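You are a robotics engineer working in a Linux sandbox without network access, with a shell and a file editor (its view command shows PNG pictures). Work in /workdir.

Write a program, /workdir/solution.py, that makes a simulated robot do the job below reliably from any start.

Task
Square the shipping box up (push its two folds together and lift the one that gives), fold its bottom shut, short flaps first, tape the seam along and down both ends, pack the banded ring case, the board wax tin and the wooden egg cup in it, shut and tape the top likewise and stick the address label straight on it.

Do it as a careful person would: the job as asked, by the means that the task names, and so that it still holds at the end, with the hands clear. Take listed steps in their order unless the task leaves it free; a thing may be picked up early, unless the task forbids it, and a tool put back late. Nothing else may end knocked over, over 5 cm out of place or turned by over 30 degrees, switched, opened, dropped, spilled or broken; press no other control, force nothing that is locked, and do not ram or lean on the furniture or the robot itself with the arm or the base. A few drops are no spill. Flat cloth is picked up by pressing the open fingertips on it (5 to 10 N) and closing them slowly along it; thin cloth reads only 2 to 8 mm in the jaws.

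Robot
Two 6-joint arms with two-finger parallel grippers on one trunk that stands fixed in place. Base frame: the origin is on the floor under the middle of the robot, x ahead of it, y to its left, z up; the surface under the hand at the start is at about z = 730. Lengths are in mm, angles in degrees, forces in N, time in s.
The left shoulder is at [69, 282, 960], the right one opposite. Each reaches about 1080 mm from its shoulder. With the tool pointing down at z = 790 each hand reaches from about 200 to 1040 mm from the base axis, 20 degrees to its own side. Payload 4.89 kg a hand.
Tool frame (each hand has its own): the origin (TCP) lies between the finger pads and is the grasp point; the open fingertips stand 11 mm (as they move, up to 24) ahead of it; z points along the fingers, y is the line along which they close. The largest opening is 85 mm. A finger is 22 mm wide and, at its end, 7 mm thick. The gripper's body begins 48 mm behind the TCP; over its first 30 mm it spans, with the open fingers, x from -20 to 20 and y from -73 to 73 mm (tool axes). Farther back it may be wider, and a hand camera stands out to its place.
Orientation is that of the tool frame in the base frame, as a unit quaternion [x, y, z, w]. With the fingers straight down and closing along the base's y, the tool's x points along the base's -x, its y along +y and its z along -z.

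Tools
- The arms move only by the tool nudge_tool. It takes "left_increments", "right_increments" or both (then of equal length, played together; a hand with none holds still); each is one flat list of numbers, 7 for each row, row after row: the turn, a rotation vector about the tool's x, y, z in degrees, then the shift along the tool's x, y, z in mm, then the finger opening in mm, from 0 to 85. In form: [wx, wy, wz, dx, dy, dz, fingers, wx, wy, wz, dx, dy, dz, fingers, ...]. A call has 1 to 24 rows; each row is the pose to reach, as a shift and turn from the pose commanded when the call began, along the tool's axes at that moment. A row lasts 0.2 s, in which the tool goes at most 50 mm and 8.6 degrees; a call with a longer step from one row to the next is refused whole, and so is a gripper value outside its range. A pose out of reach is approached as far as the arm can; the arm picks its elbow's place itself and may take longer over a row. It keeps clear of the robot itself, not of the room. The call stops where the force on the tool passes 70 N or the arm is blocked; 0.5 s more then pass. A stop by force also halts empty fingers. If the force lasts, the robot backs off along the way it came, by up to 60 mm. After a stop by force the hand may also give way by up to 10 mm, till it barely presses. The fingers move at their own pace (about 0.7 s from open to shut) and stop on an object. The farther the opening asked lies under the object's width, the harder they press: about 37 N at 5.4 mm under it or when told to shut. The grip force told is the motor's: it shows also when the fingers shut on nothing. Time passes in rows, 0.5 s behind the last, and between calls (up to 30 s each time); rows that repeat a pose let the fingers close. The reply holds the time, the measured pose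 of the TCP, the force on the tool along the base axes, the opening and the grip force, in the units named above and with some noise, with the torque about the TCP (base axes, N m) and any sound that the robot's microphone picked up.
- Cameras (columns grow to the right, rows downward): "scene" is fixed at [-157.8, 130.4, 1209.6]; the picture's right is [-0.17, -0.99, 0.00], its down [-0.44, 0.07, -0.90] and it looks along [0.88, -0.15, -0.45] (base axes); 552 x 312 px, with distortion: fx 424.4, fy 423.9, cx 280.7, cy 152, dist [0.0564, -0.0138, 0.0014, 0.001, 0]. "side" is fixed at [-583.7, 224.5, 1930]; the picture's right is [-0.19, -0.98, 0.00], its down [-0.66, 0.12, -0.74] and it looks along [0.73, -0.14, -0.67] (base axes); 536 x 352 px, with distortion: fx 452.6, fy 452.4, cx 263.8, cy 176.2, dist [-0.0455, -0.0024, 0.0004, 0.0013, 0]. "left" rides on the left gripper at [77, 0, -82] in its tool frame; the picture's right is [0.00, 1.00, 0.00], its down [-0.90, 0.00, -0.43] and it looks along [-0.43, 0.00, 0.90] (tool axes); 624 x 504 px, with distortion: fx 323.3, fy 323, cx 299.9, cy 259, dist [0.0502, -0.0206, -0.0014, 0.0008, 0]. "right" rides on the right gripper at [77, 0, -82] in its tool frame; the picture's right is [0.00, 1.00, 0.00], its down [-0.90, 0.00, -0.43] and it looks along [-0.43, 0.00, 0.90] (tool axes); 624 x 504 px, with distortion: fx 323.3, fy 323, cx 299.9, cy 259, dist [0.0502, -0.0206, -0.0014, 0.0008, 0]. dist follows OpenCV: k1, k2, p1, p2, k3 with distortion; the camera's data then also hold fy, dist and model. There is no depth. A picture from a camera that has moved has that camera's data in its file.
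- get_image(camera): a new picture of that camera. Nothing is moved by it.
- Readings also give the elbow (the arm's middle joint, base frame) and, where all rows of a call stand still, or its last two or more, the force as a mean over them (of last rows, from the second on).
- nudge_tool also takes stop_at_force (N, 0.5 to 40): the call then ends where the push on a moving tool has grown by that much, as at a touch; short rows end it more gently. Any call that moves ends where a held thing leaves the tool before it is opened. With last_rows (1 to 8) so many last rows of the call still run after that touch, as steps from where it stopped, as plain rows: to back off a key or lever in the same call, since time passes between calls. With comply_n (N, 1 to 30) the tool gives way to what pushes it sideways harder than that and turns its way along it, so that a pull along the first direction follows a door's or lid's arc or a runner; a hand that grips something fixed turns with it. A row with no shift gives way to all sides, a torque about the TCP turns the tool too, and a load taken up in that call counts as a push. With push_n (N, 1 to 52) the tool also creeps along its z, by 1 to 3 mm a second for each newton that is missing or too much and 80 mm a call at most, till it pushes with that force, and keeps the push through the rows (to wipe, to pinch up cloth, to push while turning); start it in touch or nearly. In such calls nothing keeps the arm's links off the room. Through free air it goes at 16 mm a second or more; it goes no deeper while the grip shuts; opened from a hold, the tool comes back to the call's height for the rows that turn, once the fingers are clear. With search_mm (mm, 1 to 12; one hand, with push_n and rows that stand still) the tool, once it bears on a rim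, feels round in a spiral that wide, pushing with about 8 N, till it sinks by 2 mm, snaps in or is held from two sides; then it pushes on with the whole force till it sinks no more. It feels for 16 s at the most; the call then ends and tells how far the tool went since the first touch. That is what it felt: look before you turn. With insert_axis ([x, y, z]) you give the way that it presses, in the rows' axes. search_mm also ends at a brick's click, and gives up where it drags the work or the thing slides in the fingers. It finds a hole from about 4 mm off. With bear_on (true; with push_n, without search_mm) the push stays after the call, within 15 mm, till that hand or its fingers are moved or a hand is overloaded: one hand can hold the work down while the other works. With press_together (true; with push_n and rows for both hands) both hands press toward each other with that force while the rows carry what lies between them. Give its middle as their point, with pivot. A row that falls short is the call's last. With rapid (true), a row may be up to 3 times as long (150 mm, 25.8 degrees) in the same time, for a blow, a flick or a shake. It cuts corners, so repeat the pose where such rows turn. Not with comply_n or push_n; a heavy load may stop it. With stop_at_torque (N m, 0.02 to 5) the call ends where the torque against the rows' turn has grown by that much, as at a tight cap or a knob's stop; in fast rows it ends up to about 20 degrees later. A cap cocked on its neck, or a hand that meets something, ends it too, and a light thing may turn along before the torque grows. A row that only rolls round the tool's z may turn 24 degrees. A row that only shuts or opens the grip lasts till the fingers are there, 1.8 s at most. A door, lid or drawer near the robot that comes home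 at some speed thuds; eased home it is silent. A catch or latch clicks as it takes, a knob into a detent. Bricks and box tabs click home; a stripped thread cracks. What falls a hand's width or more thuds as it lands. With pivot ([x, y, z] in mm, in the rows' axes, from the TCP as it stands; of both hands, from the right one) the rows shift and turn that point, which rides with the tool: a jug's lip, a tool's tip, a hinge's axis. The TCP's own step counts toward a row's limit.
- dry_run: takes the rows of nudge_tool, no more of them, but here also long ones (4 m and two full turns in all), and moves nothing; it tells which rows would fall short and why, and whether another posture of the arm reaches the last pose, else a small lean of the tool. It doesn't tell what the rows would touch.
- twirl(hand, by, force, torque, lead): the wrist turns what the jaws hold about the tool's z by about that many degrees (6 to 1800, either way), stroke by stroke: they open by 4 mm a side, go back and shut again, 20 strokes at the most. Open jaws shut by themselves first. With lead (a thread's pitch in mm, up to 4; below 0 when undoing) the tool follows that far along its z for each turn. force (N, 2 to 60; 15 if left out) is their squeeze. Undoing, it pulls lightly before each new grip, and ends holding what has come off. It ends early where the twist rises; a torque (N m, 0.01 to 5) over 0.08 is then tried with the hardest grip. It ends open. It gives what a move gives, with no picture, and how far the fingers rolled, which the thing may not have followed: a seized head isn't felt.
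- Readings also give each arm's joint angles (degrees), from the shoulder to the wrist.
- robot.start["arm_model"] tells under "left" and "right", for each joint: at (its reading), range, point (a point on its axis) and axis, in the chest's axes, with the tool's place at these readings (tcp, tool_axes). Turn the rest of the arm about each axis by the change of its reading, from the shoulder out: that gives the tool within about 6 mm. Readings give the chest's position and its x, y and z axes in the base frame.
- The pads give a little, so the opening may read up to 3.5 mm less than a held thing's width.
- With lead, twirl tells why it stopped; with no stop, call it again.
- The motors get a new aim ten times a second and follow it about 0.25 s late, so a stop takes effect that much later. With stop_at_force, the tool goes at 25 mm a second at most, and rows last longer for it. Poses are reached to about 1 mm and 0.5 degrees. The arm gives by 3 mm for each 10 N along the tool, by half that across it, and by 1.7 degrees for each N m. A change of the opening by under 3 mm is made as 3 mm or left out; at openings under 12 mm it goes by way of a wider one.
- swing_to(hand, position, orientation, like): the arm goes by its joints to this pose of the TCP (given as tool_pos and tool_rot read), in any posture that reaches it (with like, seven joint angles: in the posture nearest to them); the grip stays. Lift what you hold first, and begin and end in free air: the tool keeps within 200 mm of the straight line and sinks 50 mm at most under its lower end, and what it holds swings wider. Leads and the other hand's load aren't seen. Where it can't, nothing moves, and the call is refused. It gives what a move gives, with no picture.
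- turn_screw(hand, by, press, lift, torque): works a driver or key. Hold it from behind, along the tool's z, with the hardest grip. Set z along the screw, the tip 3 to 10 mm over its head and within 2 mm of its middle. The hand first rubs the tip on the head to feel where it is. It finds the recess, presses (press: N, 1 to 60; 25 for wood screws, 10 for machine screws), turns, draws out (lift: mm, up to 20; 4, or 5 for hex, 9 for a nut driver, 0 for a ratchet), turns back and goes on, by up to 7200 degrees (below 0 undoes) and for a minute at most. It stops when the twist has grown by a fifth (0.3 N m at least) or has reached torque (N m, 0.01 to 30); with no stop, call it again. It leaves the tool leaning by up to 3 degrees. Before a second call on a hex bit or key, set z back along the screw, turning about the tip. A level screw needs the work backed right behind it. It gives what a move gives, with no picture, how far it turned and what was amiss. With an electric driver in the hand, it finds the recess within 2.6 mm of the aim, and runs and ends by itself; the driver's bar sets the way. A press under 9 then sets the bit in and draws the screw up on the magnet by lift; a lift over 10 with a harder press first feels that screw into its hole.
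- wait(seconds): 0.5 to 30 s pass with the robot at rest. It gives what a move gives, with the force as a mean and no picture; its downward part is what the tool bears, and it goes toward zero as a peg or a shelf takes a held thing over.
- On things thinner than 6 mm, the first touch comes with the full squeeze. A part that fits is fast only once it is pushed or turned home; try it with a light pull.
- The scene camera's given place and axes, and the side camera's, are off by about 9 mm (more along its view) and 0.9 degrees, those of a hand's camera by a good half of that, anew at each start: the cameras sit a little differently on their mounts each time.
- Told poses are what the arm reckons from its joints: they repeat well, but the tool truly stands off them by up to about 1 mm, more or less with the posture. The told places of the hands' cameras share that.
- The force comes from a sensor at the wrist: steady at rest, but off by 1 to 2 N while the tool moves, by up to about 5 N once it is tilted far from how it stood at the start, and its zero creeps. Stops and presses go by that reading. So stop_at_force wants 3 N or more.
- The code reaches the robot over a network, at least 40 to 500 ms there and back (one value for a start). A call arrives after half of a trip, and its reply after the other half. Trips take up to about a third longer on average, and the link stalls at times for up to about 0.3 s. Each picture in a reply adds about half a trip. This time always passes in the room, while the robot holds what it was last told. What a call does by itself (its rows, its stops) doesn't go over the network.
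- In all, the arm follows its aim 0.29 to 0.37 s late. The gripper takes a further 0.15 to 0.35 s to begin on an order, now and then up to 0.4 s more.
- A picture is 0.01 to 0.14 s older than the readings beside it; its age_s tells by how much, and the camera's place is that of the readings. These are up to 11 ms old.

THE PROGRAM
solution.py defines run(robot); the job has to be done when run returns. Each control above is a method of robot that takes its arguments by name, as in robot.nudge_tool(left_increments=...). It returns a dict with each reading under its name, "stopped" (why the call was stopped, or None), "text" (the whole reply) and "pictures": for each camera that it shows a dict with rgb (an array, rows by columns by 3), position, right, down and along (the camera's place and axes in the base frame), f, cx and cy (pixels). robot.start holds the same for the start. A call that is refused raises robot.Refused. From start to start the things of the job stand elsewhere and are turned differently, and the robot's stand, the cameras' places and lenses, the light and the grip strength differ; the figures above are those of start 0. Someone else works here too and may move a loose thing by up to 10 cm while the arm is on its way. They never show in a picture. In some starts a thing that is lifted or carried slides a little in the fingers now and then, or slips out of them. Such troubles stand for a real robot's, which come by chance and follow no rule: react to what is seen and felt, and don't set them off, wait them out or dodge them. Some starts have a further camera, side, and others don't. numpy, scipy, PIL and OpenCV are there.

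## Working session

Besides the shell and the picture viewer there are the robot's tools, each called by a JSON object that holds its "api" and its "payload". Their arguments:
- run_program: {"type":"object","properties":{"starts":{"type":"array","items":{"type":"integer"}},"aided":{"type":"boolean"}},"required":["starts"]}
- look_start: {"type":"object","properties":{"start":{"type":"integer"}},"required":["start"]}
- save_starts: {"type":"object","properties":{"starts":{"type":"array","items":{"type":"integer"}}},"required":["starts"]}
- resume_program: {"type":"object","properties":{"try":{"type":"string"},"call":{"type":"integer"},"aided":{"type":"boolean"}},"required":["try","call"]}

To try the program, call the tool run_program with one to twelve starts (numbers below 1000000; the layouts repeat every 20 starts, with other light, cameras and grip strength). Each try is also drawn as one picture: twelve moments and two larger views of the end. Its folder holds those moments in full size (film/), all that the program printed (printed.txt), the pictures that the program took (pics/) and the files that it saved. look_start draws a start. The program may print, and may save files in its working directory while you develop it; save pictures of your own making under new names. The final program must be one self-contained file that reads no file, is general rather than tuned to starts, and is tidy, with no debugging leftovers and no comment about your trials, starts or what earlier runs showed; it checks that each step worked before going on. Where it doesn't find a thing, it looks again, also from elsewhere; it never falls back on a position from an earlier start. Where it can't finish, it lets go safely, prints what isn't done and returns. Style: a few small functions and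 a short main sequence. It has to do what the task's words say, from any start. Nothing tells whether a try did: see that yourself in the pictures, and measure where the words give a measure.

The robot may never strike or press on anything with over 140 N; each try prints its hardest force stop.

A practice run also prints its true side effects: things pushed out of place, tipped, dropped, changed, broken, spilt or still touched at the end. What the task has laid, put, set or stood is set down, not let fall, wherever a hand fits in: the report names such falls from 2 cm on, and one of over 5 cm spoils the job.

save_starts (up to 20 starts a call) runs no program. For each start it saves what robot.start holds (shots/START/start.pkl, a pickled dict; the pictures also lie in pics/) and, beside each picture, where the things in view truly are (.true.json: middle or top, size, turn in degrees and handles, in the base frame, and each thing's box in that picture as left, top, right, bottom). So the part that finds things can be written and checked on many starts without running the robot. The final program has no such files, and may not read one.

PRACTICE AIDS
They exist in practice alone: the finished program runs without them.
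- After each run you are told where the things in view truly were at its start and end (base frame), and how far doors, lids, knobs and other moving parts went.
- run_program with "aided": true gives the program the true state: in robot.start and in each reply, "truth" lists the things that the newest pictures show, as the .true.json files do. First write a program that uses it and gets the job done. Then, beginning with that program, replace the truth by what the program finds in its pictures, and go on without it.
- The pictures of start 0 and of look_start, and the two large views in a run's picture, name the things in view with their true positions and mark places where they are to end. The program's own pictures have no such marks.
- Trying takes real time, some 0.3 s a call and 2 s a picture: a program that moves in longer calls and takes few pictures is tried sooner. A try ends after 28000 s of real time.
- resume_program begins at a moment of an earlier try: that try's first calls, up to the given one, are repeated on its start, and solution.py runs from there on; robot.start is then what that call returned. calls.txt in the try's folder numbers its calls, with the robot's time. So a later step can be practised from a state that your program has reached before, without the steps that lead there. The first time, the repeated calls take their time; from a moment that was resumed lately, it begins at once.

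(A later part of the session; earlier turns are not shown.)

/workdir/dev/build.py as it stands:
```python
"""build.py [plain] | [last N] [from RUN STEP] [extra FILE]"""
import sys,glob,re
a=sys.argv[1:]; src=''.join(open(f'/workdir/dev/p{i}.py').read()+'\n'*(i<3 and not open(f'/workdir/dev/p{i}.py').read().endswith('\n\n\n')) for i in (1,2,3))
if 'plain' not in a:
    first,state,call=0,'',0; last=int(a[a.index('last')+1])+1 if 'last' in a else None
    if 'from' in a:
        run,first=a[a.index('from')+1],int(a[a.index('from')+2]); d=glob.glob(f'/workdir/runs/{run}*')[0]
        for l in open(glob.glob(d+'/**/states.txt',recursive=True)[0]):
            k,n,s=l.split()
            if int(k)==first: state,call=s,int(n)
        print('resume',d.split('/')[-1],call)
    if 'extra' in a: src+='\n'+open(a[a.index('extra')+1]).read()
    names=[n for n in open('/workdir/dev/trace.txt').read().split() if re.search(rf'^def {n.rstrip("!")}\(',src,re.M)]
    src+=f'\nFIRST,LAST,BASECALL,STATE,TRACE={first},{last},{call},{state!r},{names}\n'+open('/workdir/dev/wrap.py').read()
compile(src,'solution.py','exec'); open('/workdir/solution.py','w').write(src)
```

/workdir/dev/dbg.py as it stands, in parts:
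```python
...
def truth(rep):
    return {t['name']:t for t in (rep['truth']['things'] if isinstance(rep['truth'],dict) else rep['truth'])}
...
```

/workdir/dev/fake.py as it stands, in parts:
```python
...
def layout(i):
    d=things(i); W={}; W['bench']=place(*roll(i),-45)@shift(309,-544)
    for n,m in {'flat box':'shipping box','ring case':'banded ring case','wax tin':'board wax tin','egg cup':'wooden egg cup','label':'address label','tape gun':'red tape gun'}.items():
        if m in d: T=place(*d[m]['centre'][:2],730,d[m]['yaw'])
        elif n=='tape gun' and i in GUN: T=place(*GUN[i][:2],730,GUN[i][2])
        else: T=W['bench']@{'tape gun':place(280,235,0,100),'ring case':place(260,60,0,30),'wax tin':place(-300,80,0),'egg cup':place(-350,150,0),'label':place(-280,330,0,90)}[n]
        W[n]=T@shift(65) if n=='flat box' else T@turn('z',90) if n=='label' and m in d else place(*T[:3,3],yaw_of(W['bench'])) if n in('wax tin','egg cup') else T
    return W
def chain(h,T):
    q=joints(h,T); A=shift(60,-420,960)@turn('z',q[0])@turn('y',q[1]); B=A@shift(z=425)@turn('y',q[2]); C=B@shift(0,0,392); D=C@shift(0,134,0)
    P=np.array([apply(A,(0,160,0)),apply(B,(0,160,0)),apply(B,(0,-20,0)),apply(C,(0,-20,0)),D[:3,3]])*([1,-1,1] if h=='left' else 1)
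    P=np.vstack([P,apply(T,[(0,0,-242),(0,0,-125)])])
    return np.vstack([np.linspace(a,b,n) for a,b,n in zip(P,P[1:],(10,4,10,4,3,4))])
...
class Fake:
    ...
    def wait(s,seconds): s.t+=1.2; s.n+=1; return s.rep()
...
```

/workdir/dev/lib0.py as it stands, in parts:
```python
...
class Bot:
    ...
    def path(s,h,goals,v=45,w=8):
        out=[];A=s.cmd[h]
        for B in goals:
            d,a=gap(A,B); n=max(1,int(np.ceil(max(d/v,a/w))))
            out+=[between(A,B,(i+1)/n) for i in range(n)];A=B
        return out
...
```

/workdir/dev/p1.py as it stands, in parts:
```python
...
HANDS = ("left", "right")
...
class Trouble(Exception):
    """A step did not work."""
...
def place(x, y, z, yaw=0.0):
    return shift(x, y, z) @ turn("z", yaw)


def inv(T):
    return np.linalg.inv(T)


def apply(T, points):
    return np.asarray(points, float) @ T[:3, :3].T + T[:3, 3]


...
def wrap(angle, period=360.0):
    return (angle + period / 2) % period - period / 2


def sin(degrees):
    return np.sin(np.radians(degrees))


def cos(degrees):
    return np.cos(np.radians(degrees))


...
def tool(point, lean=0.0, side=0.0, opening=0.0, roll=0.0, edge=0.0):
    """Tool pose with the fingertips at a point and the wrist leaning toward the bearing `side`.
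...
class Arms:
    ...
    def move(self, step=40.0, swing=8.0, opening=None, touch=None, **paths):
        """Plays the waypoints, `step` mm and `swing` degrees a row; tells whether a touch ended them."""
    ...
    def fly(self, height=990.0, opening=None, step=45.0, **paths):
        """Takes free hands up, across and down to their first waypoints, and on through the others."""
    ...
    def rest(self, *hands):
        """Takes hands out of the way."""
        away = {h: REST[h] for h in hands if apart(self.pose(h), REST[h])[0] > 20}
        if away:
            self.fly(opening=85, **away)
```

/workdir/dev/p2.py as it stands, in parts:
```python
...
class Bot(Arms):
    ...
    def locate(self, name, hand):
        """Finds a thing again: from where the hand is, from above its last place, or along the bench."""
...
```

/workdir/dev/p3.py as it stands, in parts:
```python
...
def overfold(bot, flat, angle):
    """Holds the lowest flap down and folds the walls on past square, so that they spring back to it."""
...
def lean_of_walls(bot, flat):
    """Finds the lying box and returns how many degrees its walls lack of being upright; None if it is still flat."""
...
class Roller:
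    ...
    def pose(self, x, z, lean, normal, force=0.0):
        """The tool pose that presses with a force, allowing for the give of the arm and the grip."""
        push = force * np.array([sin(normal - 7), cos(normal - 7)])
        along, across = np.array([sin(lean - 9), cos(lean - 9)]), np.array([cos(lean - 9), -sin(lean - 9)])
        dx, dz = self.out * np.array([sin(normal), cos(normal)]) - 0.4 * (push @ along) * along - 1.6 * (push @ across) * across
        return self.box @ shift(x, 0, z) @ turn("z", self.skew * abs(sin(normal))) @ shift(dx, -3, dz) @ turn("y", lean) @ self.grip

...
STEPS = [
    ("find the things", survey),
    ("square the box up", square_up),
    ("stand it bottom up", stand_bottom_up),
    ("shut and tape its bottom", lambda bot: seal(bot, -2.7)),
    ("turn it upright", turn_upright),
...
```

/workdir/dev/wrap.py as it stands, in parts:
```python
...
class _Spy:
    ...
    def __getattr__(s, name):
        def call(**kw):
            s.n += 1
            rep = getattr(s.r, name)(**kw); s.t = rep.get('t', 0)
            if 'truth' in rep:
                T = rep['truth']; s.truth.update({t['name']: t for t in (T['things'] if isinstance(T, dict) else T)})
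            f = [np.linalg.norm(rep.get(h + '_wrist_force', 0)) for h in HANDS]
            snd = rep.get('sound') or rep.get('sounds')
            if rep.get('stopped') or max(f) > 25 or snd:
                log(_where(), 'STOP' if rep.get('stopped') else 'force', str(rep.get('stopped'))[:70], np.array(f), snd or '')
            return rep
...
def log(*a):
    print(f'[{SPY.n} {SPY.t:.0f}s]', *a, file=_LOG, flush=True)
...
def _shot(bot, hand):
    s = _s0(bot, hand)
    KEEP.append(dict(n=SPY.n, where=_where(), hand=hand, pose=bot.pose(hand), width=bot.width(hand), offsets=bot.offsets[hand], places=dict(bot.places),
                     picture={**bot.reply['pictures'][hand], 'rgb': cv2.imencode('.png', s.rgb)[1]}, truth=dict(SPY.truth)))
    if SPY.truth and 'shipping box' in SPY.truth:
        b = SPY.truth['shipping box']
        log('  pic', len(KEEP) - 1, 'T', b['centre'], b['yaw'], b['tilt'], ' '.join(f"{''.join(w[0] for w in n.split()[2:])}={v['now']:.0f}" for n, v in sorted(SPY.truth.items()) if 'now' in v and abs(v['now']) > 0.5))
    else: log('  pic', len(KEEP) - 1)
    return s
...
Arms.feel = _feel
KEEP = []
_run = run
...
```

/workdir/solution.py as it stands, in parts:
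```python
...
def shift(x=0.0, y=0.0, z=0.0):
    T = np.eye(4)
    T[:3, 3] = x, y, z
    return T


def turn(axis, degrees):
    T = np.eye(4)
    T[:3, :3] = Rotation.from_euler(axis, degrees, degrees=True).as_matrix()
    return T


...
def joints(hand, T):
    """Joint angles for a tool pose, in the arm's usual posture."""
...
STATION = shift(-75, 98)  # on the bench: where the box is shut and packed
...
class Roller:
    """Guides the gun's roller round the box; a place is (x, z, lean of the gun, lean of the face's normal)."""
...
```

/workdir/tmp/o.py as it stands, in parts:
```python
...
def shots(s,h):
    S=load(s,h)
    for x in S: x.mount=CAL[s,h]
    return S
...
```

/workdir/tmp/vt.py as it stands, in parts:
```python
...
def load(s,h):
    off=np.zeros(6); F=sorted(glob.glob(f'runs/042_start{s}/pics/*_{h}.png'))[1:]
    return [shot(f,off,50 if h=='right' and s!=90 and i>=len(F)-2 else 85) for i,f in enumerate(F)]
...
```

```bash
cd /workdir && for r in runs/00[4-8]_start7; do echo == $r; cut -c1-150 $r/printed.txt | head -24; done | head -90; sed -n '/^def run/,$p' runs/006_start7/solution.py | cut -c1-200 | head -50
```

```text
== runs/004_start7
t: 4.9
left_tool_pos: [577.6, 125.4, 757.0]
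left_tool_rot: [0.487, 0.846, -0.108, 0.188]
left_wrist_force: [-1.0, 0.5, 0.4]
left_ft_torque: [-0.06, -0.11, 0.05]
left_gripper_width: 39.6
left_finger_force: 0.0
left_joint angles: [8.6, 34.8, 0.0, 122.1, 173.2, 70.8, -48.5]
left_elbow: [299.1, 376.8, 1309.1]
right_tool_pos: [770.0, -207.4, 757.1]
right_tool_rot: [0.846, -0.487, -0.187, -0.107]
right_wrist_force: [-0.3, -1.3, -0.1]
right_ft_torque: [0.16, -0.08, -0.1]
right_gripper_width: 40.0
right_finger_force: 0.0
right_joint angles: [-0.7, 52.5, 0.0, 71.4, 110.5, 68.8, -123.3]
right_elbow: [397.1, -417.2, 1219.0]
left joints allow a turn about the tool's z of: [120.0, -220.0]
right joints allow a turn about the tool's z of: [290.0, -50.0]
chest position: [-0.0, 0.1, 960.0]
chest axes: [[1.0, 0.0, 0.0], [0.0, 1.0, 0.0], [0.0, 0.0, 1.0]]
   TRUTH bbf=0 btf=0 bw=178 fbf=0 ftf=0 lbf=0 ltf=0 lw=2 rbf=-0 rw=2 ([640.0, 17.0, 732.0], -60.0, 0)
t: 8.8
left_tool_pos: [582.3, 118.3, 757.2]
== runs/005_start7
stopped right stopped in row 18 (right hand): the force on the tool changed by as much as was asked; the commanded pose now lies on the row's line, as
stopped in row 18 (right hand): the force on the tool changed by as much as was asked; the commanded pose now lies on the row's line, as far along as 
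   TRUTH bbf=0 bw=178 fbf=0 ftf=0 lbf=0 ltf=0 lw=2 rbf=-0 rtf=-0 rw=2 ([631.0, 34.0, 732.0], -60.0, 0)
[236.2  -0.6   2.5]
5 [-1.8 -0.5  1.1] [ 1.1 -0.2 -0.8]
   TRUTH bbf=0 bw=178 fbf=0 ftf=0 lbf=0 ltf=0 lw=2 rbf=-0 rtf=-0 rw=2 ([631.0, 34.0, 732.0], -60.0, 0)
10 [-3.5 -0.6  1.9] [ 3.7  0.2 -0.6]
   TRUTH bbf=0 bw=178 fbf=0 ftf=0 lbf=0 ltf=0 lw=2 rbf=-0 rtf=-0 rw=2 ([630.0, 35.0, 735.0], -60.0, 2)
15 [-4.5 -0.7  2.8] [ 5.1  0.3 -0.7]
   TRUTH bbf=0 bw=178 fbf=0 ftf=0 lbf=0 ltf=0 lw=2 rbf=-0 rtf=-0 rw=2 ([630.0, 36.0, 738.0], -60.0, 4)
20 [-6.2 -0.6  3.9] [ 7.5 -0.1 -0.3]
   TRUTH bbf=0 bw=178 fbf=0 ftf=0 lbf=0 ltf=0 lw=2 rbf=-0 rtf=-0 rw=2 ([629.0, 38.0, 741.0], -60.0, 5)
30 [-11.4  -0.8   7.4] [14.7  0.2  1.1]
   TRUTH bbf=0 bw=178 fbf=0 ftf=0 lbf=0 ltf=0 lw=2 rbf=-0 rtf=-0 rw=2 ([626.0, 43.0, 746.0], -60.0, 9)
45 [-17.   -0.6  13.8] [23.9 -0.5  4.2]
   TRUTH bbf=0 bw=178 fbf=0 ftf=0 lbf=0 ltf=0 lw=2 rbf=-0 rtf=-0 rw=2 ([620.0, 54.0, 754.0], -60.0, 13)
stopped right None (np.float64(18.197758901797506), np.float64(1.9745479747107226))
60 [-28.9   0.2  21.8] [40.4 -1.   9.7]
   TRUTH bbf=0 bw=178 fbf=0 ftf=0 lbf=0 ltf=0 lw=2 rbf=-0 rtf=-0 rw=2 ([614.0, 67.0, 761.0], -60.0, 18)
75 [-6.6 -0.5  5.8] [18.3 -3.9  3.3]
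   TRUTH bbf=0 bw=178 fbf=0 ftf=-1 lbf=0 ltf=0 lw=2 rbf=-0 rtf=-0 rw=2 ([580.0, 114.0, 762.0], -59.0, 19)
stopped right stopped in row 3 (left hand): the held thing left the tool; the commanded pose is now the measured one (np.float64(14.419668226529595), 
90 [-1.4 -0.4  2.7] [ 0.2  0.2 -0.1]
   TRUTH bbf=0 btf=0 bw=178 fbf=1 ftf=1 lbf=-1 ltf=-1 lw=2 rtf=-0 rw=2 ([572.0, 121.0, 732.0], -59.0, 0)
== runs/006_start7
stopped left stopped in row 8 (left hand): the force on the tool changed by as much as was asked; the commanded pose now lies on the row's line, as fa
left touch 22.700000000000045 [ 0.1 -0.2  1. ]
stopped right stopped in row 10 (right hand): the force on the tool changed by as much as was asked; the commanded pose now lies on the row's line, as
right touch 23.399999999999977 [ 0.3 -0.5  0.7]
stopped right stopped in row 14 (right hand): the force on the tool changed by as much as was asked; the commanded pose now lies on the row's line, as
   T bw=178.0 lw=2.0 rw=2.0 ([636.0, 24.0, 732.0], -60.0, 0)
[-2.7  0.6  0.4] [ 3.4 -0.4 -0.6] [-114.3    0.6   24.5] [227.2  -0.7  25.4]   T bw=178.0 lw=2.0 rw=2.0 ([636.0, 25.0, 732.0], -60.0, 0)
[-4.4  0.7  0.7] [ 5.2 -0.5 -0.7] [-114.6    0.6   24.4] [226.4  -0.6  25.6]   T bw=178.0 lw=2.0 rw=2.0 ([636.0, 25.0, 732.0], -60.0, 0)
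[-6.5  0.8  1. ] [ 7.4 -0.9 -0.8] [-115.2    0.8   24.4] [225.9  -0.3  25.7]   T bw=178.0 lw=2.0 rw=2.0 ([636.0, 26.0, 732.0], -60.0, 0)
[-9.1  0.6  1.6] [10.2 -0.5 -0.9] [-116.1    0.7   24.7] [225.1  -0.5  26.1]   T bw=178.0 lw=2.0 rw=2.0 ([635.0, 26.0, 732.0], -60.0, 0)
[-10.3   0.6   1.8] [11.6 -0.2 -0.8] [-116.4    0.8   24.7] [224.6  -0.7  25.7]   T bw=178.0 lw=2.0 rw=2.0 ([635.0, 27.0, 732.0], -60.0, 0)
[-11.8   0.6   2.3] [13.5 -0.4 -0.5] [-116.9    1.1   24.6] [223.9  -0.3  25.5]   T bw=178.0 lw=2.0 rw=2.0 ([635.0, 27.0, 732.0], -60.0, 0)
[-14.4   0.6   2.9] [16.3 -0.6 -0.6] [-117.6    0.8   24.7] [222.9  -0.6  26.3]   T bw=178.0 lw=2.0 rw=2.0 ([634.0, 28.0, 732.0], -60.0, 0)
[-15.9   0.6   3.3] [18.  -0.5 -0.6] [-118.1    0.9   24.7] [222.2  -0.7  26.3]   T bw=178.0 lw=2.0 rw=2.0 ([634.0, 28.0, 732.0], -60.0, 0)
[-18.3   0.6   3.8] [20.5 -0.4 -0.7] [-119.     0.7   24.7] [221.5  -1.1  26.8]   T bw=178.0 lw=2.0 rw=2.0 ([633.0, 29.0, 732.0], -60.0, 0)
[-20.4   0.7   4.3] [23.  -0.6 -0.6] [-119.7    1.    24.9] [220.6  -0.7  26.5]   T bw=178.0 lw=2.0 rw=2.0 ([633.0, 30.0, 732.0], -60.0, 0)
[-21.2   0.7   4.4] [23.6 -0.5 -0.5] [-119.9    1.    24.9] [220.2  -0.7  26.9]   T bw=178.0 lw=2.0 rw=2.0 ([633.0, 30.0, 732.0], -60.0, 0)
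[-24.3   0.8   5. ] [27.  -0.8 -0.5] [-120.7    0.7   24.6] [219.3  -1.   27. ]   T bw=178.0 lw=2.0 rw=2.0 ([632.0, 31.0, 732.0], -60.0, 0)
[-25.7   0.8   5.4] [28.6 -0.7 -0.5] [-121.2    0.7   24.6] [218.8  -1.   26.7]   T bw=178.0 lw=2.0 rw=2.0 ([632.0, 31.0, 732.0], -60.0, 0)
[-27.4   0.9   5.7] [30.8 -0.8 -0.3] [-121.5    0.8   24.6] [218.3  -0.7  26.7]   T bw=177.6 lw=2.4 rw=2.4 ([632.0, 32.0, 732.0], -60.0, 0)
== runs/007_start7
0 [-27.    0.3   6.9] [31.4 -0.5  0.3] [-107.5    0.3   25.1] [232.1  -0.3  27.5]   T bw=177.0 lw=3.0 rw=3.0 ([639.0, 19.0, 732.0], -60.0, 0)
4 [-27.1   0.4   6.9] [27.7 -0.4 -0.2] [-107.6    0.3   25.1] [232.2  -0.4  29.6]   T bw=176.0 lw=4.0 rw=4.0 ([639.0, 19.0, 732.0], -60.0, 0)
7 [-18.7  -1.    4.5] [18.9 -0.  -0.2] [-107.9    0.4   25. ] [231.5  -0.4  36.3]   T bw=173.2 lw=6.8 rw=6.8 ([639.0, 20.0, 732.0], -60.0, 0)
12 [-12.5   0.5   2.8] [12.4 -0.1 -0.3] [-108.9    0.3   25.1] [229.8   0.1  45. ]   T bw=170.8 lw=9.2 rw=9.2 ([638.0, 20.0, 733.0], -60.0, 1)
20 [-11.5   0.2   2.9] [12.6  0.   0.4] [-110.8    0.3   24.9] [226.6  -0.3  60.9]   T bw=167.4 lw=12.6 rw=12.6 ([638.0, 21.0, 735.0], -60.0, 2)
30 [-9.1  0.3  2.1] [ 9.1 -0.5  1.1] [-111.8    0.5   24.9] [216.9   0.4  80.5]   T bw=152.7 lw=27.4 rw=27.4 ([638.0, 22.0, 732.0], -60.0, 0)
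45 [-12.   -0.5  -0.9] [14.2 -1.   7.8] [-120.    -0.2   25.9] [199.5   0.4 104.6]   T bw=137.9 lw=42.1 rw=42.1 ([636.0, 23.0, 735.0], -60.0, 2)
60 [-4.6 -0.5 -1.1] [ 4.4 -0.6  1.9] [-117.7    0.1   26.1] [167.7   0.5 121.9]   T bw=116.7 lw=63.3 rw=63.3 ([638.0, 20.0, 736.0], -60.0, 2)
75 [-3.4 -0.4 -1.1] [ 2.9 -0.2  1.2] [-117.     0.1   26.6] [136.1   0.1 133.3]   T bw=100.5 lw=79.5 rw=79.5 ([639.0, 19.0, 736.0], -60.0, 3)
90 [-8.8 -0.3 -1.3] [8.9 0.1 0. ] [-118.4   -0.    26.9] [104.4  -0.1 137.5]   T bw=86.5 lw=93.5 rw=93.5 ([638.0, 20.0, 737.0], -60.0, 3)
100 [-29.3  -0.2   0.8] [30.  -0.4  0.5] [-123.3    0.7   29.4] [ 89.8   0.3 136.7]   T bw=80.2 lw=99.8 rw=99.8 ([636.0, 24.0, 739.0], -60.0, 4)
110 [-48.9   1.6   3.1] [47.2 -2.2  7.8] [-131.    -2.7   29.2] [ 75.2   0.1 135. ]   T bw=71.8 lw=108.2 rw=108.2 ([636.0, 23.0, 740.0], -59.0, 5)
off [-1.5 -0.5 -0.7] [ 0.5 -0.1 -0.4] [-116.8    0.2   26.9] [130.   -0.1 142.9]   T bw=99.9 lw=80.1 rw=80.1 ([639.0, 19.0, 741.0], -60.0, 0)
off [-1.  -0.4 -0.1] [ 0.1  0.3 -0.1] [-116.7    0.2   27.1] [249.6   0.1 122.5]   T bw=123.0 lw=57.0 rw=57.0 ([640.0, 18.0, 732.0], -60.0, 0)
   T bw=123.0 lw=57.0 rw=57.0 ([640.0, 18.0, 732.0], -60.0, 0)
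   T bw=123.0 lw=57.0 rw=57.0 ([640.0, 18.0, 732.0], -60.0, 0)
== runs/008_start7
stopped left stopped in row 9 (left hand): the force on the tool changed by as much [12.5  0.4]
def run(robot):
    b=Bot(robot)
    t=truth(robot.start)['shipping box']
    Rb=rz(t['yaw']); o=np.array(t['centre'][:2]+[730.])
    P=lambda x,y,z: o+Rb@[x,y,z]
    V=lambda x,y,z: Rb@np.array([x,y,z],float)
    RL=frame(V(0,0,-1),x=V(-1,0,0)); RR=frame(V(0,0,-1),x=V(1,0,0))
    b.grip={'left':40,'right':40}
    b.play({'left':b.path('left',[tip(P(-112,0,150),RL,40),tip(P(-112,0,6),RL,40)],30),'right':b.path('right',[tip(P(250,0,150),RR,40),tip(P(250,0,6),RR,40)],30)})
    for h,R,x in (('left',RL,-112),('right',RR,250)):
        b.go(h,tip(P(x,0,-8),R,40),v=1,stop_at_force=4); z=b.meas(h)[2,3]; print(h,'touch',z-730,F(b,h))
        b.go(h,pose([*P(x,0,0)[:2],z+2],R))
    b.go('right',pose(b.cmd['right'][:3,3]+V(-35,0,0),RR),v=2,stop_at_force=5); t=parts(robot)['shipping box']
    for k in range(14):
        b.go('right',pose(b.cmd['right'][:3,3]+V(-1.5,0,0),RR)); b.last=robot.wait(seconds=0.5)
        print(F(b,'left')@Rb,F(b,'right')@Rb,(b.meas('left')[:3,3]-o)@Rb,(b.meas('right')[:3,3]-o)@Rb,end=''); parts(robot)
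        if abs(F(b,'right')@Rb[:,0])>45: break
    robot.get_image(camera='left'); robot.get_image(camera='right')
```

```bash
cd /workdir && cat dev/e3.py | cut -c1-200; cat runs/043_start8/printed.txt | cut -c1-170 | tail -32; sed -n 1,60p dev/e28.py | cut -c1-200
```

```text
def run(robot):
    b=Bot(robot)
    t=truth(robot.start)['shipping box']
    Rb=rz(t['yaw']); o=np.array(t['centre'][:2]+[730.])
    P=lambda x,y,z: o+Rb@[x,y,z]
    V=lambda x,y,z: Rb@np.array([x,y,z],float)
    RL=frame(V(0,0,-1),x=V(-1,0,0)); RR=frame(V(0,0,-1),x=V(1,0,0))
    b.grip={'left':40,'right':40}
    b.play({'left':b.path('left',[tip(P(-109,0,150),RL,40),tip(P(-109,0,2),RL,40)],30),'right':b.path('right',[tip(P(245,0,150),RR,40),tip(P(245,0,2.5),RR,40)],30)})
    def rep(a):
        b.last=robot.wait(seconds=0.5)
        print(a,F(b,'left')@Rb,F(b,'right')@Rb,(b.meas('left')[:3,3]-o)@Rb,(b.meas('right')[:3,3]-o)@Rb,end=''); return parts(robot)
    x0=232
    b.play({'left':b.path('left',[tip(P(-99,0,2),RL,40)],4),'right':b.path('right',[tip(P(x0-12,0,2.5),RR,40)],4)}); rep(0)
    for a,over in [(4,20),(7,14),(12,8),(20,4),(30,2)]:
        A=np.radians(a)
        b.play({'left':b.path('left',[tip(P(-109+over/2,0,2),RL,40)],4),'right':b.path('right',[tip(P(x0-130+130*np.cos(A)-over/2,0,130*np.sin(A)-3-a*0.2),RR,40)],4)}); rep(a)
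    s,c=np.sin(np.radians(22)),np.cos(np.radians(22))
    RL2=frame(V(s,0,-c),x=V(-1,0,0))
    b.go('left',tip(P(-108,0,6),RL2,40))
    for a in [45,60,75,90,100,110]:
        A=np.radians(a)
        b.go('right',tip(P(x0-130+130*np.cos(A),0,130*np.sin(A)-15),RR,40),v=8); rep(a)
    b.go('right',tip(P(130,0,120),RR,40),v=8); rep('off')
    b.go('right',tip(P(250,0,100),RR,40),v=8); rep('off')
    robot.wait(seconds=5); parts(robot)
    robot.wait(seconds=20); parts(robot)
start [652.1  -4.5] 151.0 0 [ 0.2 -0.1  0.2] [-0.01, 0.05, 0.02]
[ 24.4  47.3  83.1 130.4  90.  -36.6]
press [652.1  -4.5] 151.0 0 [-2.2 -1.4  9.3] [0.06, 0.2, 0.05]
moved [672.6 -93.5] 154.0 0 [-0.4  3.9  8.8] [0.06, 0.27, -0.09]
lifted [672.6 -94.5] 154.0 0 [-0.1  0.2 -0.2] [-0.04, 0.0, 0.02]
press [672.6 -94.5] 154.0 0 [-2.6 -0.6 10.9] [-0.12, 0.06, -0.01]
('turned', 40) [669.5 -94.1] 164.0 0 [1.  1.2 8. ] [-0.08, 0.02, -0.14]
lifted [668.5 -94.1] 164.0 0 [0.  0.5 0. ] [-0.03, -0.04, 0.01]
press [669.5 -94.1] 164.0 0 [-2.5  0.2 16.9] [-0.22, 0.15, -0.01]
('turned', 40) [663.5 -95.1] 173.0 0 [ 0.5  1.3 13.2] [0.03, 0.08, -0.26]
STOPPED stopped in row 4 (right hand): the held thing left the tool; the commanded pose is now the measured one
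lifted [662.5 -95.1] 173.0 0 [-0.4  0.5  0.2] [-0.08, -0.05, 0.0]
press [662.5 -95.1] 173.0 0 [-2.3 -0.6 10.7] [0.07, 0.09, 0.01]
('turned', 84) [ 653.8 -101.2] -171.0 0 [0.3 2.  8.6] [0.03, 0.15, -0.16]
lifted [ 653.8 -101.2] -171.0 0 [ 0.1  0.1 -0.3] [0.0, 0.07, 0.0]
def run(robot):
    a=Arms(robot)
    a.move(opening=85,left=tool((430,430,1050),0,180,85))
    def flat(tag):
        a.rest(); t=truth(robot.get_image(camera='scene'))['shipping box']; T=place(*t['centre'][:2],741,t['yaw'])@shift(65)
        print(tag,T[:2,3],t['yaw'],t['tilt'],a.force('right'),a.reply['right_ft_torque']); return T
    F=flat('start'); goal=place(675,-102,741,-45)
    for side,z in ((90,-4),):
        P=lambda T,z: T@tool((0,0,z),0,side,85)
        print(joints('right',P(F,0)))
        a.move(right=[P(F,200),P(F,20)]); a.move(right=P(F,z),step=5); flat('press')
        F1=shift(*(goal-F)[:3,3])@F
        a.move(right=P(F1,z),step=10); flat('moved')
        a.move(right=P(F1,40),step=10); F=flat('lifted')
    for z,t in ((-4,40),(-8,40),(-4,84)):
        P=lambda T,z: shift(*T[:3,3])@turn('z',yaw_of(T)-yaw_of(F))@tool((0,0,z),0,150,85)
        a.move(right=P(F,40)); a.move(right=P(F,z),step=5); flat('press')
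        a.move(right=[P(F@turn('z',t*k/4),z) for k in (1,2,3,4)],swing=6); flat(('turned',t))
        a.move(right=shift(z=40)@a.aim['right'],step=10); F=flat('lifted')
```

```bash
cd /workdir && python - <<'E'
p=open('dev/build.py').read()
p=p.replace("    if 'extra' in a:","""    if 'at' in a:
        import pickle,base64
        d=glob.glob(f"/workdir/runs/{a[a.index('at')+1]}*")[0]; K=pickle.load(open(d+'/shots.pkl','rb')); k=K[int(a[a.index('at')+2])]
        call=k['n']; state=base64.b64encode(pickle.dumps(dict(places=k['places'],offsets=k['alloffsets'] if 'alloffsets' in k else {x['hand']:x['offsets'] for x in K}))).decode(); print('resume',d.split('/')[-1],call)
    if 'extra' in a:""")
open('dev/build.py','w').write(p)
p=open('dev/wrap.py').read()
p=p.replace("offsets=bot.offsets[hand],","offsets=bot.offsets[hand], alloffsets=bot.offsets,").replace("s.t = rep.get('t', 0)","s.t = rep.get('t', s.t)")
p=p.replace("KEEP = []","""def tell(bot, tag, B=np.eye(4), cam='scene'):
    bot.reply = bot.robot.wait(seconds=0.5)
    s = f"{tag} " + ' '.join(f"{h[0].upper()}{np.array(bot.reply[h + '_wrist_force']) @ B[:3, :3]}@{(inv(B) @ bot.pose(h))[:3, 3]}" for h in HANDS)
    if cam:
        bot.robot.get_image(camera=cam); b = SPY.truth.get('shipping box', {})
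        s += f" T {b.get('centre')} {b.get('yaw')} {b.get('tilt')} " + ' '.join(f"{''.join(w[0] for w in n.split()[2:])}={v['now']:.0f}" for n, v in sorted(SPY.truth.items()) if 'now' in v and abs(v['now']) > 0.5)
    log(s)
KEEP = []""")
open('dev/wrap.py','w').write(p)
E
cat > tmp/x1.py <<'E'
def exp(bot):
    flat=bot.locate("flat box","right")
    left = lambda x, z=2, lean=0: flat @ tool((x, 0, z), lean, 180, 40)
    right = lambda x, z: flat @ tool((x, 0, z), 0, 0, 40)
    bot.fly(opening=40, left=left(-180, 40), right=right(180, 40))
    bot.move(step=6, left=[left(-180), left(-174)], right=[right(180, 2.5), right(174, 2.5)]); tell(bot,'down',flat)
    for push in (10,22,30):
        bot.move(step=2.5,left=left(-174+push/2),right=right(167-push/2,2.5)); tell(bot,push,flat)
    for a,share in [(4,1),(7,.9),(12,.65),(20,.45),(30,.3),(45,.15)]:
        bot.move(step=2.5,left=left(-174+share*push/2),right=right(37 + 130 * cos(a) - share * push / 2, max(2.5, 130 * sin(a) - 3 - 0.2 * a))); tell(bot,a,flat)
        if np.linalg.norm(bot.reply['right_wrist_force'])>58: raise Trouble('x')
    bot.move(left=left(-173, 6, 22), swing=4); tell(bot,'lean',flat)
    for a in (55,75,95):
        bot.move(step=8, right=right(37 + 130 * cos(a), 130 * sin(a) - 15)); tell(bot,a,flat)
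    bot.move(step=8,right=[right(75, 120), right(200, 90)]); tell(bot,'off',flat)
    overfold(bot,flat,132); tell(bot,'over',flat)
    log(lean_of_walls(bot,flat))
STEPS[:]=[('x',exp)]
E
python dev/build.py at 045 10 extra tmp/x1.py
```

```text
resume 045_start7 51
```

{"api": "resume_program", "payload": {"try": "045_start7", "call": 51, "aided": true}}

```text
start 7: the program ran to its end; ended at 177 s after 56 calls; force stops 0; side effects: none; picture: runs/046_start7/film.png
truly, at the start (base frame, mm): shipping box middle [640.0, 17.0, 732.0], turned -60.0 degrees; banded ring case middle [872.0, -371.0, 748.0], turned -71.0 degrees; shipping box inside top [606.0, -3.0, 798.0], turned -60.0 degrees; board wax tin middle [480.0, 115.0, 744.0], turned 84.0 degrees; wooden egg cup middle [539.0, 216.0, 750.0], turned 129.0 degrees; address label middle [680.0, 264.0, 805.0], turned -22.0 degrees; label feeder middle [681.0, 267.0, 767.0], turned -22.0 degrees; shipping box back bottom flap middle [637.0, -135.0, 740.0], turned to 0.0 degrees (shut 90.0, open 0.0); shipping box right bottom flap middle [656.0, -159.0, 734.0], turned to -0.0 degrees (shut 90.0, open 0.0); shipping box left wall middle [625.0, 43.0, 738.0], turned to 2.0 degrees (shut 90.0, open 0.0); shipping box left bottom flap middle [560.0, 5.0, 738.0], turned to 0.0 degrees (shut 90.0, open 0.0); shipping box left top flap middle [690.0, 81.0, 738.0], turned to 0.0 degrees (shut 90.0, open 0.0); shipping box back wall middle [705.0, -95.0, 740.0], turned to 178.0 degrees (shut 90.0, open 0.0); shipping box right wall middle [721.0, -122.0, 734.0], turned to 2.0 degrees (shut 90.0, open 0.0); shipping box front bottom flap middle [572.0, -23.0, 732.0], turned to 0.0 degrees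 (shut 90.0, open 0.0); shipping box front top flap middle [708.0, 57.0, 732.0], turned to 0.0 degrees (shut 90.0, open 0.0)
truly, at the end (base frame, mm): shipping box middle [669.0, -86.0, 732.0], turned -50.0 degrees; banded ring case middle [872.0, -371.0, 748.0], turned -71.0 degrees; shipping box inside top [639.0, -111.0, 798.0], turned -50.0 degrees; board wax tin middle [480.0, 115.0, 744.0], turned 84.0 degrees; wooden egg cup middle [539.0, 216.0, 750.0], turned 129.0 degrees; address label middle [680.0, 264.0, 805.0], turned -22.0 degrees; shipping box back bottom flap middle [669.0, -207.0, 827.0], turned to 0.0 degrees (shut 90.0, open 0.0); label feeder middle [681.0, 267.0, 767.0], turned -22.0 degrees; wrapping paper roll middle [796.0, 399.0, 855.0], turned -45.0 degrees; shipping box right bottom flap middle [704.0, -243.0, 778.0], turned to -0.0 degrees (shut 90.0, open 0.0)
truly, parts that move: shipping box back bottom flap turns from 90 (shut) to 0 (open) degrees: 0 at the start, 0 to 0 on the way, 0 at the end; shipping box right bottom flap turns from 90 (shut) to 0 (open) degrees: -0 at the start, -0 to -0 on the way, -0 at the end; shipping box left wall turns from 90 (shut) to 0 (open) degrees: 2 at the start, 2 to 95.5 on the way, 44.5 at the end; shipping box left bottom flap turns from 90 (shut) to 0 (open) degrees: 0 at the start, 0 to 0 on the way, 0 at the end; shipping box left top flap turns from 90 (shut) to 0 (open) degrees: 0 at the start, 0 to 0 on the way, 0 at the end; shipping box back wall turns from 90 (shut) to 0 (open) degrees: 178 at the start, 84.5 to 178 on the way, 135.5 at the end; shipping box right wall turns from 90 (shut) to 0 (open) degrees: 2 at the start, 2 to 95.5 on the way, 44.5 at the end; shipping box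 front bottom flap turns from 90 (shut) to 0 (open) degrees: 0 at the start, 0 to 0.1 on the way, 0.1 at the end
Stopped: a hand fell short of its pose. Not done: x.
calls 107, 177 s
```

```bash
cd /workdir && cut -c1-210 runs/046*/log.txt
```

```text
[51 0s] ===== 0 x
[52 0s]   pic 0 T [671.0, -87.0, 732.0] -50.0 0 bw=178 lw=2 rw=2
[52 0s] match flat box 0.67 [ 713.4 -137.   730. ] -49.7 off [ 0.3 -0.7] 9.8
[57 113s] down L[-0.   0.1 -0.1]@[-175.2   -0.1   24.9] R[ 0.3 -0.4 -0.2]@[173.8  -0.1  24.7] T [671.0, -87.0, 732.0] -50.0 0 bw=178 lw=2 rw=2
[60 116s] 10 L[-13.2   0.6   4.1]@[-173.6   -0.2   24.9] R[15.3  0.8 -1. ]@[167.   -1.3  25. ] T [668.0, -86.0, 732.0] -50.0 0 bw=178 lw=2 rw=2
[61 118s] exp:1040<step:1132 force None [32.6 30.2] 
[62 119s] tell:1112<exp:1040 force None [32.5 30.2] 
[63 119s] 22 L[-31.5   0.4   8. ]@[-173.    -0.3   25.1] R[30.2 -0.2 -0.2]@[166.8  -1.2  27.7] T [668.0, -86.0, 732.0] -50.0 0 bw=177 lw=3 rw=3
[64 120s] exp:1040<step:1132 force None [46.9 41. ] 
[65 121s] tell:1112<exp:1040 force None [46.7 41.6] 
[66 121s] 30 L[-44.6  -0.7  13.6]@[-172.2   -0.5   25. ] R[41.6  0.2 -0.1]@[166.8  -2.1  28.5] T [668.0, -86.0, 732.0] -50.0 0 bw=176 lw=4 rw=4
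[67 122s] exp:1042<step:1132 force None [45.9 40.5] 
[68 123s] tell:1112<exp:1042 force None [45.7 40.6] 
[69 123s] 4 L[-43.7  -0.4  13.1]@[-172.    -0.4   25. ] R[40.6 -0.3  0.6]@[166.7  -1.8  31.3] T [669.0, -86.0, 732.0] -50.0 0 bw=175 lw=5 rw=5
[70 124s] exp:1042<step:1132 force None [39.7 38. ] 
[71 126s] tell:1112<exp:1042 force None [39.5 37.7] 
[72 126s] 7 L[-38.1  -0.1  10.6]@[-172.1   -0.3   24.9] R[37.6 -1.1  1.8]@[166.6  -1.3  38. ] T [669.0, -86.0, 732.0] -50.0 0 bw=172 lw=8 rw=8
[73 127s] exp:1042<step:1132 force None [29.6 29.1] 
[74 128s] tell:1112<exp:1042 force None [29.5 29.1] 
[75 128s] 12 L[-28.7   1.    6.9]@[-172.7   -0.5   24.8] R[29.1 -0.5  2.2]@[165.   -0.9  47.7] T [669.0, -86.0, 732.0] -50.0 0 bw=168 lw=12 rw=12
[78 132s] 20 L[-20.9   0.3   5.4]@[-173.6   -0.2   24.9] R[22.8  0.2  4.1]@[161.   -0.7  63.7] T [669.0, -86.0, 732.0] -50.0 0 bw=161 lw=19 rw=19
[81 135s] 30 L[-16.4   0.6   4.2]@[-174.5   -0.4   24.6] R[18.6 -1.4  6.1]@[152.5  -0.8  83.3] T [669.0, -86.0, 732.0] -50.0 0 bw=151 lw=29 rw=29
[84 140s] 45 L[-3.4  0.4 -0.1]@[-173.    -0.6   24. ] R[3.4 0.4 1.1]@[127.5  -0.1 102.2] T [670.0, -88.0, 732.0] -50.0 0 bw=131 lw=49 rw=49
[87 143s] lean L[-2.4 -0.6 -1.3]@[-181.7    0.1   26.4] R[ 2.4  0.2 -0.1]@[127.1  -0.1 101.4] T [668.0, -86.0, 737.0] -50.0 2 bw=130 lw=50 rw=50
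[90 146s] 55 L[-3.3 -0.3 -1.6]@[-181.9   -0.    26.2] R[ 3.1  0.5 -0.1]@[112.1  -0.2 113.6] T [668.0, -86.0, 736.0] -50.0 2 bw=122 lw=58 rw=58
[93 149s] 75 L[-2.4 -0.5 -1.4]@[-181.6    0.1   26.3] R[ 2.2  0.5 -0.4]@[ 71.4  -0.3 133. ] T [669.0, -87.0, 737.0] -50.0 2 bw=101 lw=79 rw=79
[96 152s] 95 L[-20.5  -1.5  -0.5]@[-185.7   -0.3   27.1] R[20.3  0.8 -1.3]@[ 32.4  -0.7 137.4] T [666.0, -84.0, 739.0] -50.0 3 bw=84 lw=96 rw=96
[99 158s] off L[-1.1 -0.4 -0.1]@[-181.5    0.2   26.8] R[-0.2 -0.1 -0.4]@[199.9   0.2 111.6] T [669.0, -86.0, 732.0] -50.0 0 bw=136 lw=44 rw=44
[99 158s] > overfold 132
[101 163s] FAILED Trouble('a hand fell short of its pose') step:1132 exp:1048 wrapped:1091 overfold:691 fly:226 move:216
```

```bash
cd /workdir && cat > tmp/f4.py <<'E'
import sys; sys.path.insert(0,'/workdir/dev')
from fake import *
N=['up']*10+['elb']*4+['fore']*10+['w1']*4+['w2']*3+['w3']*4
def cl(L,R):
    A,B=chain('left',L),chain('right',R); D=np.linalg.norm(A[:,None]-B,axis=-1); i,j=np.unravel_index(D.argmin(),D.shape); return f'{D.min()-85:.0f} {N[i]}{i}-{N[j]}{j}'
if __name__=='__main__':
  for i in (7,10,3,6,13,15):
    W=layout(i); S=W['bench']@STATION
    for z in (111.5,47):
        box=S@shift(z=z)@turn('z',180); r=Roller(None,box,0); L=box @ tool((0, -56, 37), 40, -90, 85, edge=11)
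        print(i,z,joints('left',L),*[cl(L,r.pose(*p))+' |' for p in [(0,59,8,0),(94,59,30,0),(110.5,41,63,90),(110.5,-12,63,90),(225,-12,55,90)]])
E
python tmp/f4.py; sed -n '/^def run/,$p' runs/038_start7/solution.py | cut -c1-170 | head -30
```

```text
7 111.5 [  16.   52.   54.   84.   56. -126.] 181 w127-w334 | 98 up9-w332 | 20 up6-w230 | 48 up5-w230 | -31 up4-w230 |
7 47 [  16.   55.   57.   90.   56. -126.] 181 w127-w334 | 97 up9-w230 | 44 up5-w230 | 80 up4-w230 | -6 up4-w230 |
10 111.5 [  15.   65.   28.   70.   56. -127.] 179 w127-w334 | 108 up9-w333 | -8 up7-w230 | 19 up7-w230 | -47 up6-w230 |
10 47 [  15.   67.   34.   78.   56. -127.] 179 w127-w334 | 95 up9-w332 | 19 up7-w230 | 55 up6-w230 | -25 up5-w230 |
3 111.5 [  11.   48.   61.   84.   58. -131.] 173 w127-w334 | 59 up9-w230 | -19 up5-w230 | 17 up4-w230 | -66 up4-w230 |
3 47 [  11.   51.   64.   91.   58. -131.] 173 w127-w334 | 62 up9-w230 | 13 up4-w230 | 52 up4-w230 | -31 up3-w230 |
6 111.5 [  14.   45.   67.   88.   56. -128.] 178 w127-w334 | 82 up9-w230 | 4 up5-w230 | 30 up4-w230 | -50 up4-w230 |
6 47 [  14.   49.   70.   95.   56. -128.] 178 w127-w334 | 88 up9-w230 | 26 up4-w230 | 60 up3-w230 | -28 up3-w230 |
13 111.5 [  21.   41.   75.   97.   54. -120.] 190 w127-w334 | 134 up9-w332 | 64 up4-w230 | 80 up4-w230 | 15 up3-w332 |
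13 47 [  21.   45.   77.  104.   54. -120.] 190 w127-w334 | 140 up8-w230 | 77 up4-w230 | 100 up3-w230 | 25 up2-w230 |
15 111.5 [  26.   46.   66.   97.   53. -114.] 200 w127-w334 | 169 up9-w332 | 114 up5-w230 | 131 up5-w230 | 69 up4-w332 |
15 47 [  26.   50.   69.  104.   53. -114.] 200 w127-w334 | 170 up9-w332 | 127 up5-w230 | 151 up4-w230 | 84 up3-w230 |
def run(robot):
    a=Arms(robot)
    B=place(641,-81,777,134)
    a.move(opening=0,**seq(up(folder(B,0,off=25),120)))
    shut(a,B)
    G=place(1014,-206,757,56)
    a.move(right=[shift(-100,-60,230)@G@grasp(50),shift(0,0,120)@G@grasp(50)],opening=50); a.move(right=G@grasp(50),step=15); rep(a,'at gun',cam=None)
    a.move(right=G@grasp(50),opening=0); print(a.width('right'));rep(a,'gripped',cam=None); robot.get_image(camera='right')
    a.move(right=[shift(0,0,150)@G@grasp(50),shift(-100,-60,230)@G@grasp(50)],step=20); robot.get_image(camera='right')
    tape(a,B,2.7)
    a.move(left=[shift(0,60,120)@a.aim['left'],tool((600,250,1050),0,90,85)],right=shift(0,0,170)@a.aim['right'],step=25)
    a.move(right=[roller(B,0,200,20),shift(-100,-60,230)@G@grasp(50),shift(0,0,120)@G@grasp(50)],step=25,swing=6)
    a.move(right=shift(0,0,25)@G@grasp(50),step=20)
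    a.move(right=G@grasp(50),step=4); rep(a,'down',cam=None)
    a.move(right=G@grasp(50),opening=50)
    a.move(right=[shift(0,0,120)@G@grasp(50),shift(-100,-60,230)@G@grasp(50)],step=25); rep(a,'end')
```

```bash
cd /workdir && cat > tmp/x2.py <<'E'
def exp(bot):
    bot.rest(*HANDS)
    for S,z in [((646,-11),111.5),((716,-82),111.5),((646,-82),80)]:
        box=place(*S,730+z,135); r=Roller(None,box,0)
        bot.fly(opening=85,left=box @ tool((0, -56, 37), 40, -90, 85, edge=11))
        bot.fly(opening=0,right=r.pose(-60,59,8,0))
        P=[(0,59,8,0),(50,59,20,0),(94,59,30,0),(104,57,41,30),(109,52,52,60),(110.5,41,63,90),(110.5,15,63,90)]+[(x,-12,63-8*max(0,x-135)/90,90) for x in range(110,330,15)]
        steps=[inv(bot.aim['right'])@r.pose(*p) for p in P]
        rep=bot.robot.dry_run(right_increments=[float(v) for D in steps for v in (*Rotation.from_matrix(D[:3,:3]).as_rotvec(degrees=True),*D[:3,3],0)])
        log(S,z,rep['text'][:900])
        bot.rest(*HANDS)
STEPS[:]=[('x',exp)]
E
python dev/build.py extra tmp/x2.py
```

```text
(no output)
```

{"api": "resume_program", "payload": {"try": "045_start7", "call": 30}}

```text
start 7: the program ran to its end; ended at 96 s after 21 calls; force stops 0; side effects: none; picture: runs/047_start7/film.png
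truly, at the start (base frame, mm): shipping box middle [640.0, 17.0, 732.0], turned -60.0 degrees; banded ring case middle [872.0, -371.0, 748.0], turned -71.0 degrees; shipping box inside top [606.0, -3.0, 798.0], turned -60.0 degrees; board wax tin middle [480.0, 115.0, 744.0], turned 84.0 degrees; wooden egg cup middle [539.0, 216.0, 750.0], turned 129.0 degrees; address label middle [680.0, 264.0, 805.0], turned -22.0 degrees; label feeder middle [681.0, 267.0, 767.0], turned -22.0 degrees; shipping box back bottom flap middle [637.0, -135.0, 740.0], turned to 0.0 degrees (shut 90.0, open 0.0); shipping box right bottom flap middle [656.0, -159.0, 734.0], turned to -0.0 degrees (shut 90.0, open 0.0); shipping box left wall middle [625.0, 43.0, 738.0], turned to 2.0 degrees (shut 90.0, open 0.0); shipping box left bottom flap middle [560.0, 5.0, 738.0], turned to 0.0 degrees (shut 90.0, open 0.0); shipping box left top flap middle [690.0, 81.0, 738.0], turned to 0.0 degrees (shut 90.0, open 0.0); shipping box back wall middle [705.0, -95.0, 740.0], turned to 178.0 degrees (shut 90.0, open 0.0); shipping box right wall middle [721.0, -122.0, 734.0], turned to 2.0 degrees (shut 90.0, open 0.0); shipping box front bottom flap middle [572.0, -23.0, 732.0], turned to 0.0 degrees (shut 90.0, open 0.0); shipping box front top flap middle [708.0, 57.0, 732.0], turned to 0.0 degrees (shut 90.0, open 0.0)
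truly, at the end (base frame, mm): shipping box middle [640.0, 17.0, 732.0], turned -60.0 degrees; banded ring case middle [872.0, -371.0, 748.0], turned -71.0 degrees; shipping box inside top [606.0, -3.0, 798.0], turned -60.0 degrees; board wax tin middle [480.0, 115.0, 744.0], turned 84.0 degrees; wooden egg cup middle [539.0, 216.0, 750.0], turned 129.0 degrees; address label middle [680.0, 264.0, 805.0], turned -22.0 degrees; label feeder middle [681.0, 267.0, 767.0], turned -22.0 degrees; wrapping paper roll middle [796.0, 399.0, 855.0], turned -45.0 degrees
truly, parts that move: shipping box back bottom flap turns from 90 (shut) to 0 (open) degrees: 0 at the start, 0 to 0 on the way, 0 at the end; shipping box right bottom flap turns from 90 (shut) to 0 (open) degrees: -0 at the start, -0 to -0 on the way, -0 at the end; shipping box left wall turns from 90 (shut) to 0 (open) degrees: 2 at the start, 2 to 2 on the way, 2 at the end; shipping box left bottom flap turns from 90 (shut) to 0 (open) degrees: 0 at the start, 0 to 0 on the way, 0 at the end; shipping box left top flap turns from 90 (shut) to 0 (open) degrees: 0 at the start, 0 to 0 on the way, 0 at the end; shipping box back wall turns from 90 (shut) to 0 (open) degrees: 178 at the start, 178 to 178 on the way, 178 at the end; shipping box right wall turns from 90 (shut) to 0 (open) degrees: 2 at the start, 2 to 2 on the way, 2 at the end; shipping box front bottom flap turns from 90 (shut) to 0 (open) degrees: 0 at the start, 0 to 0 on the way, 0 at the end
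The box is packed, taped and labelled.
calls 21, 96 s
```

```bash
cd /workdir && cut -c1-900 runs/047*/log.txt
```

```text
[0 0s] ===== 0 x
[5 58s] (646, -11) 111.5 right hand would fall short: row 4, 5, 6, 7, 8, 9, 10, 11, 12, 13, 14, 15, 16, 17, 18, 19, 20, 21, 22 (row 4: the arm would meet the other arm; short by 28.0 mm and 7.0 degrees; no clear posture reaches the last pose from here)
[12 74s] (716, -82) 111.5 right hand would fall short: row 5, 6, 7, 8, 9, 10, 11, 12, 13, 14, 15, 16, 17, 18, 19, 20, 21, 22 (row 5: the arm would meet the other arm; short by 30.0 mm and 8.0 degrees; no clear posture reaches the last pose from here)
[19 90s] (646, -82) 80 right hand would fall short: row 15, 16, 17, 18, 19, 20, 21, 22 (row 15: the arm would meet the other arm; short by 6.0 mm and 1.0 degrees; no clear posture reaches the last pose from here; it does with the tool turned by [15.0, 8.0, 25.0] degrees about the base axes)
```

```bash
cd /workdir && cat > tmp/f5.py <<'E'
import sys; sys.path.insert(0,'/workdir/dev')
from fake import *
def caps(h,T):
    q=joints(h,T); A=shift(60,-420,960)@turn('z',q[0])@turn('y',q[1]); B=A@shift(z=425)@turn('y',q[2]); C=B@shift(0,0,392)
    m=np.array([1,-1,1] if h=='left' else [1,1,1]); f=lambda M,p:apply(M,p)*m
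    w2=f(C,(0,134,0)); w3=apply(T,(0,0,-242))
    return {'up':(f(A,(0,138,0)),f(A,(0,138,400)),50),'elb':(f(B,(0,27,0)),f(B,(0,147,0)),55),'fore':(f(B,(0,7,10)),f(B,(0,7,390)),38),'w1':(f(C,(0,-13,0)),f(C,(0,127,0)),40),
      'w2':(w2,w3,40),'w3':(apply(T,(0,0,-262)),apply(T,(0,0,-130)),40),'grip':(apply(T,(0,0,-130)),apply(T,(0,0,-50)),45),'cam':(apply(T,(77,-20,-90)),apply(T,(77,20,-90)),22),
      'diag':(f(A,(0,138,0)),f(B,(0,7,0)),0)}
def pairs(L,R):
    A,B=caps('left',L),caps('right',R); o=[]
    for a,(p,q,r) in A.items():
        for b,(u,v,s) in B.items():
            o.append((np.linalg.norm(np.linspace(p,q,30)[:,None]-np.linspace(u,v,30),axis=-1).min()-r-s,a,b))
    return sorted(o)
if __name__=='__main__':
  for S,z,p in [((646,-11),111.5,(98,58,34,11)),((716,-82),111.5,(105,56,44,38)),((646,-82),80,(210,-12,56,90)),((641,-81),47,(225,-12,55,90))]:
    box=place(*S,730+z,135); r=Roller(None,box,0); L=box @ tool((0, -56, 37), 40, -90, 85, edge=11)
    print([f'{d:.0f} {a}-{b}' for d,a,b in pairs(L,r.pose(*p))[:7]], joints('right',r.pose(*p)),apply(r.pose(*p),(0,0,-242)))
E
python tmp/f5.py
```

```text
['41 elb-w3', '42 elb-w2', '58 up-w3', '59 up-w2', '69 elb-grip', '84 up-grip', '122 elb-w1'] [ 47.  20. 101. 165. 117. -21.] [ 336.   79. 1229.]
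['30 elb-w3', '34 elb-grip', '45 elb-w2', '55 up-w3', '61 up-grip', '65 up-w2', '98 elb-w1'] [ 43.  23. 104. 177. 121. -33.] [ 362.   52. 1190.]
['-4 up-w3', '-1 up-w2', '59 up-grip', '90 up-w1', '94 diag-w3', '97 diag-w2', '137 elb-grip'] [ 66.  40. 103. 185. 145. -24.] [ 179.  165. 1034.]
['-4 up-w3', '2 up-w2', '67 up-grip', '85 diag-w3', '90 diag-w2', '94 up-w1', '142 diag-grip'] [ 67.  43. 103. 185. 145. -21.] [ 166.  174. 1007.]
```

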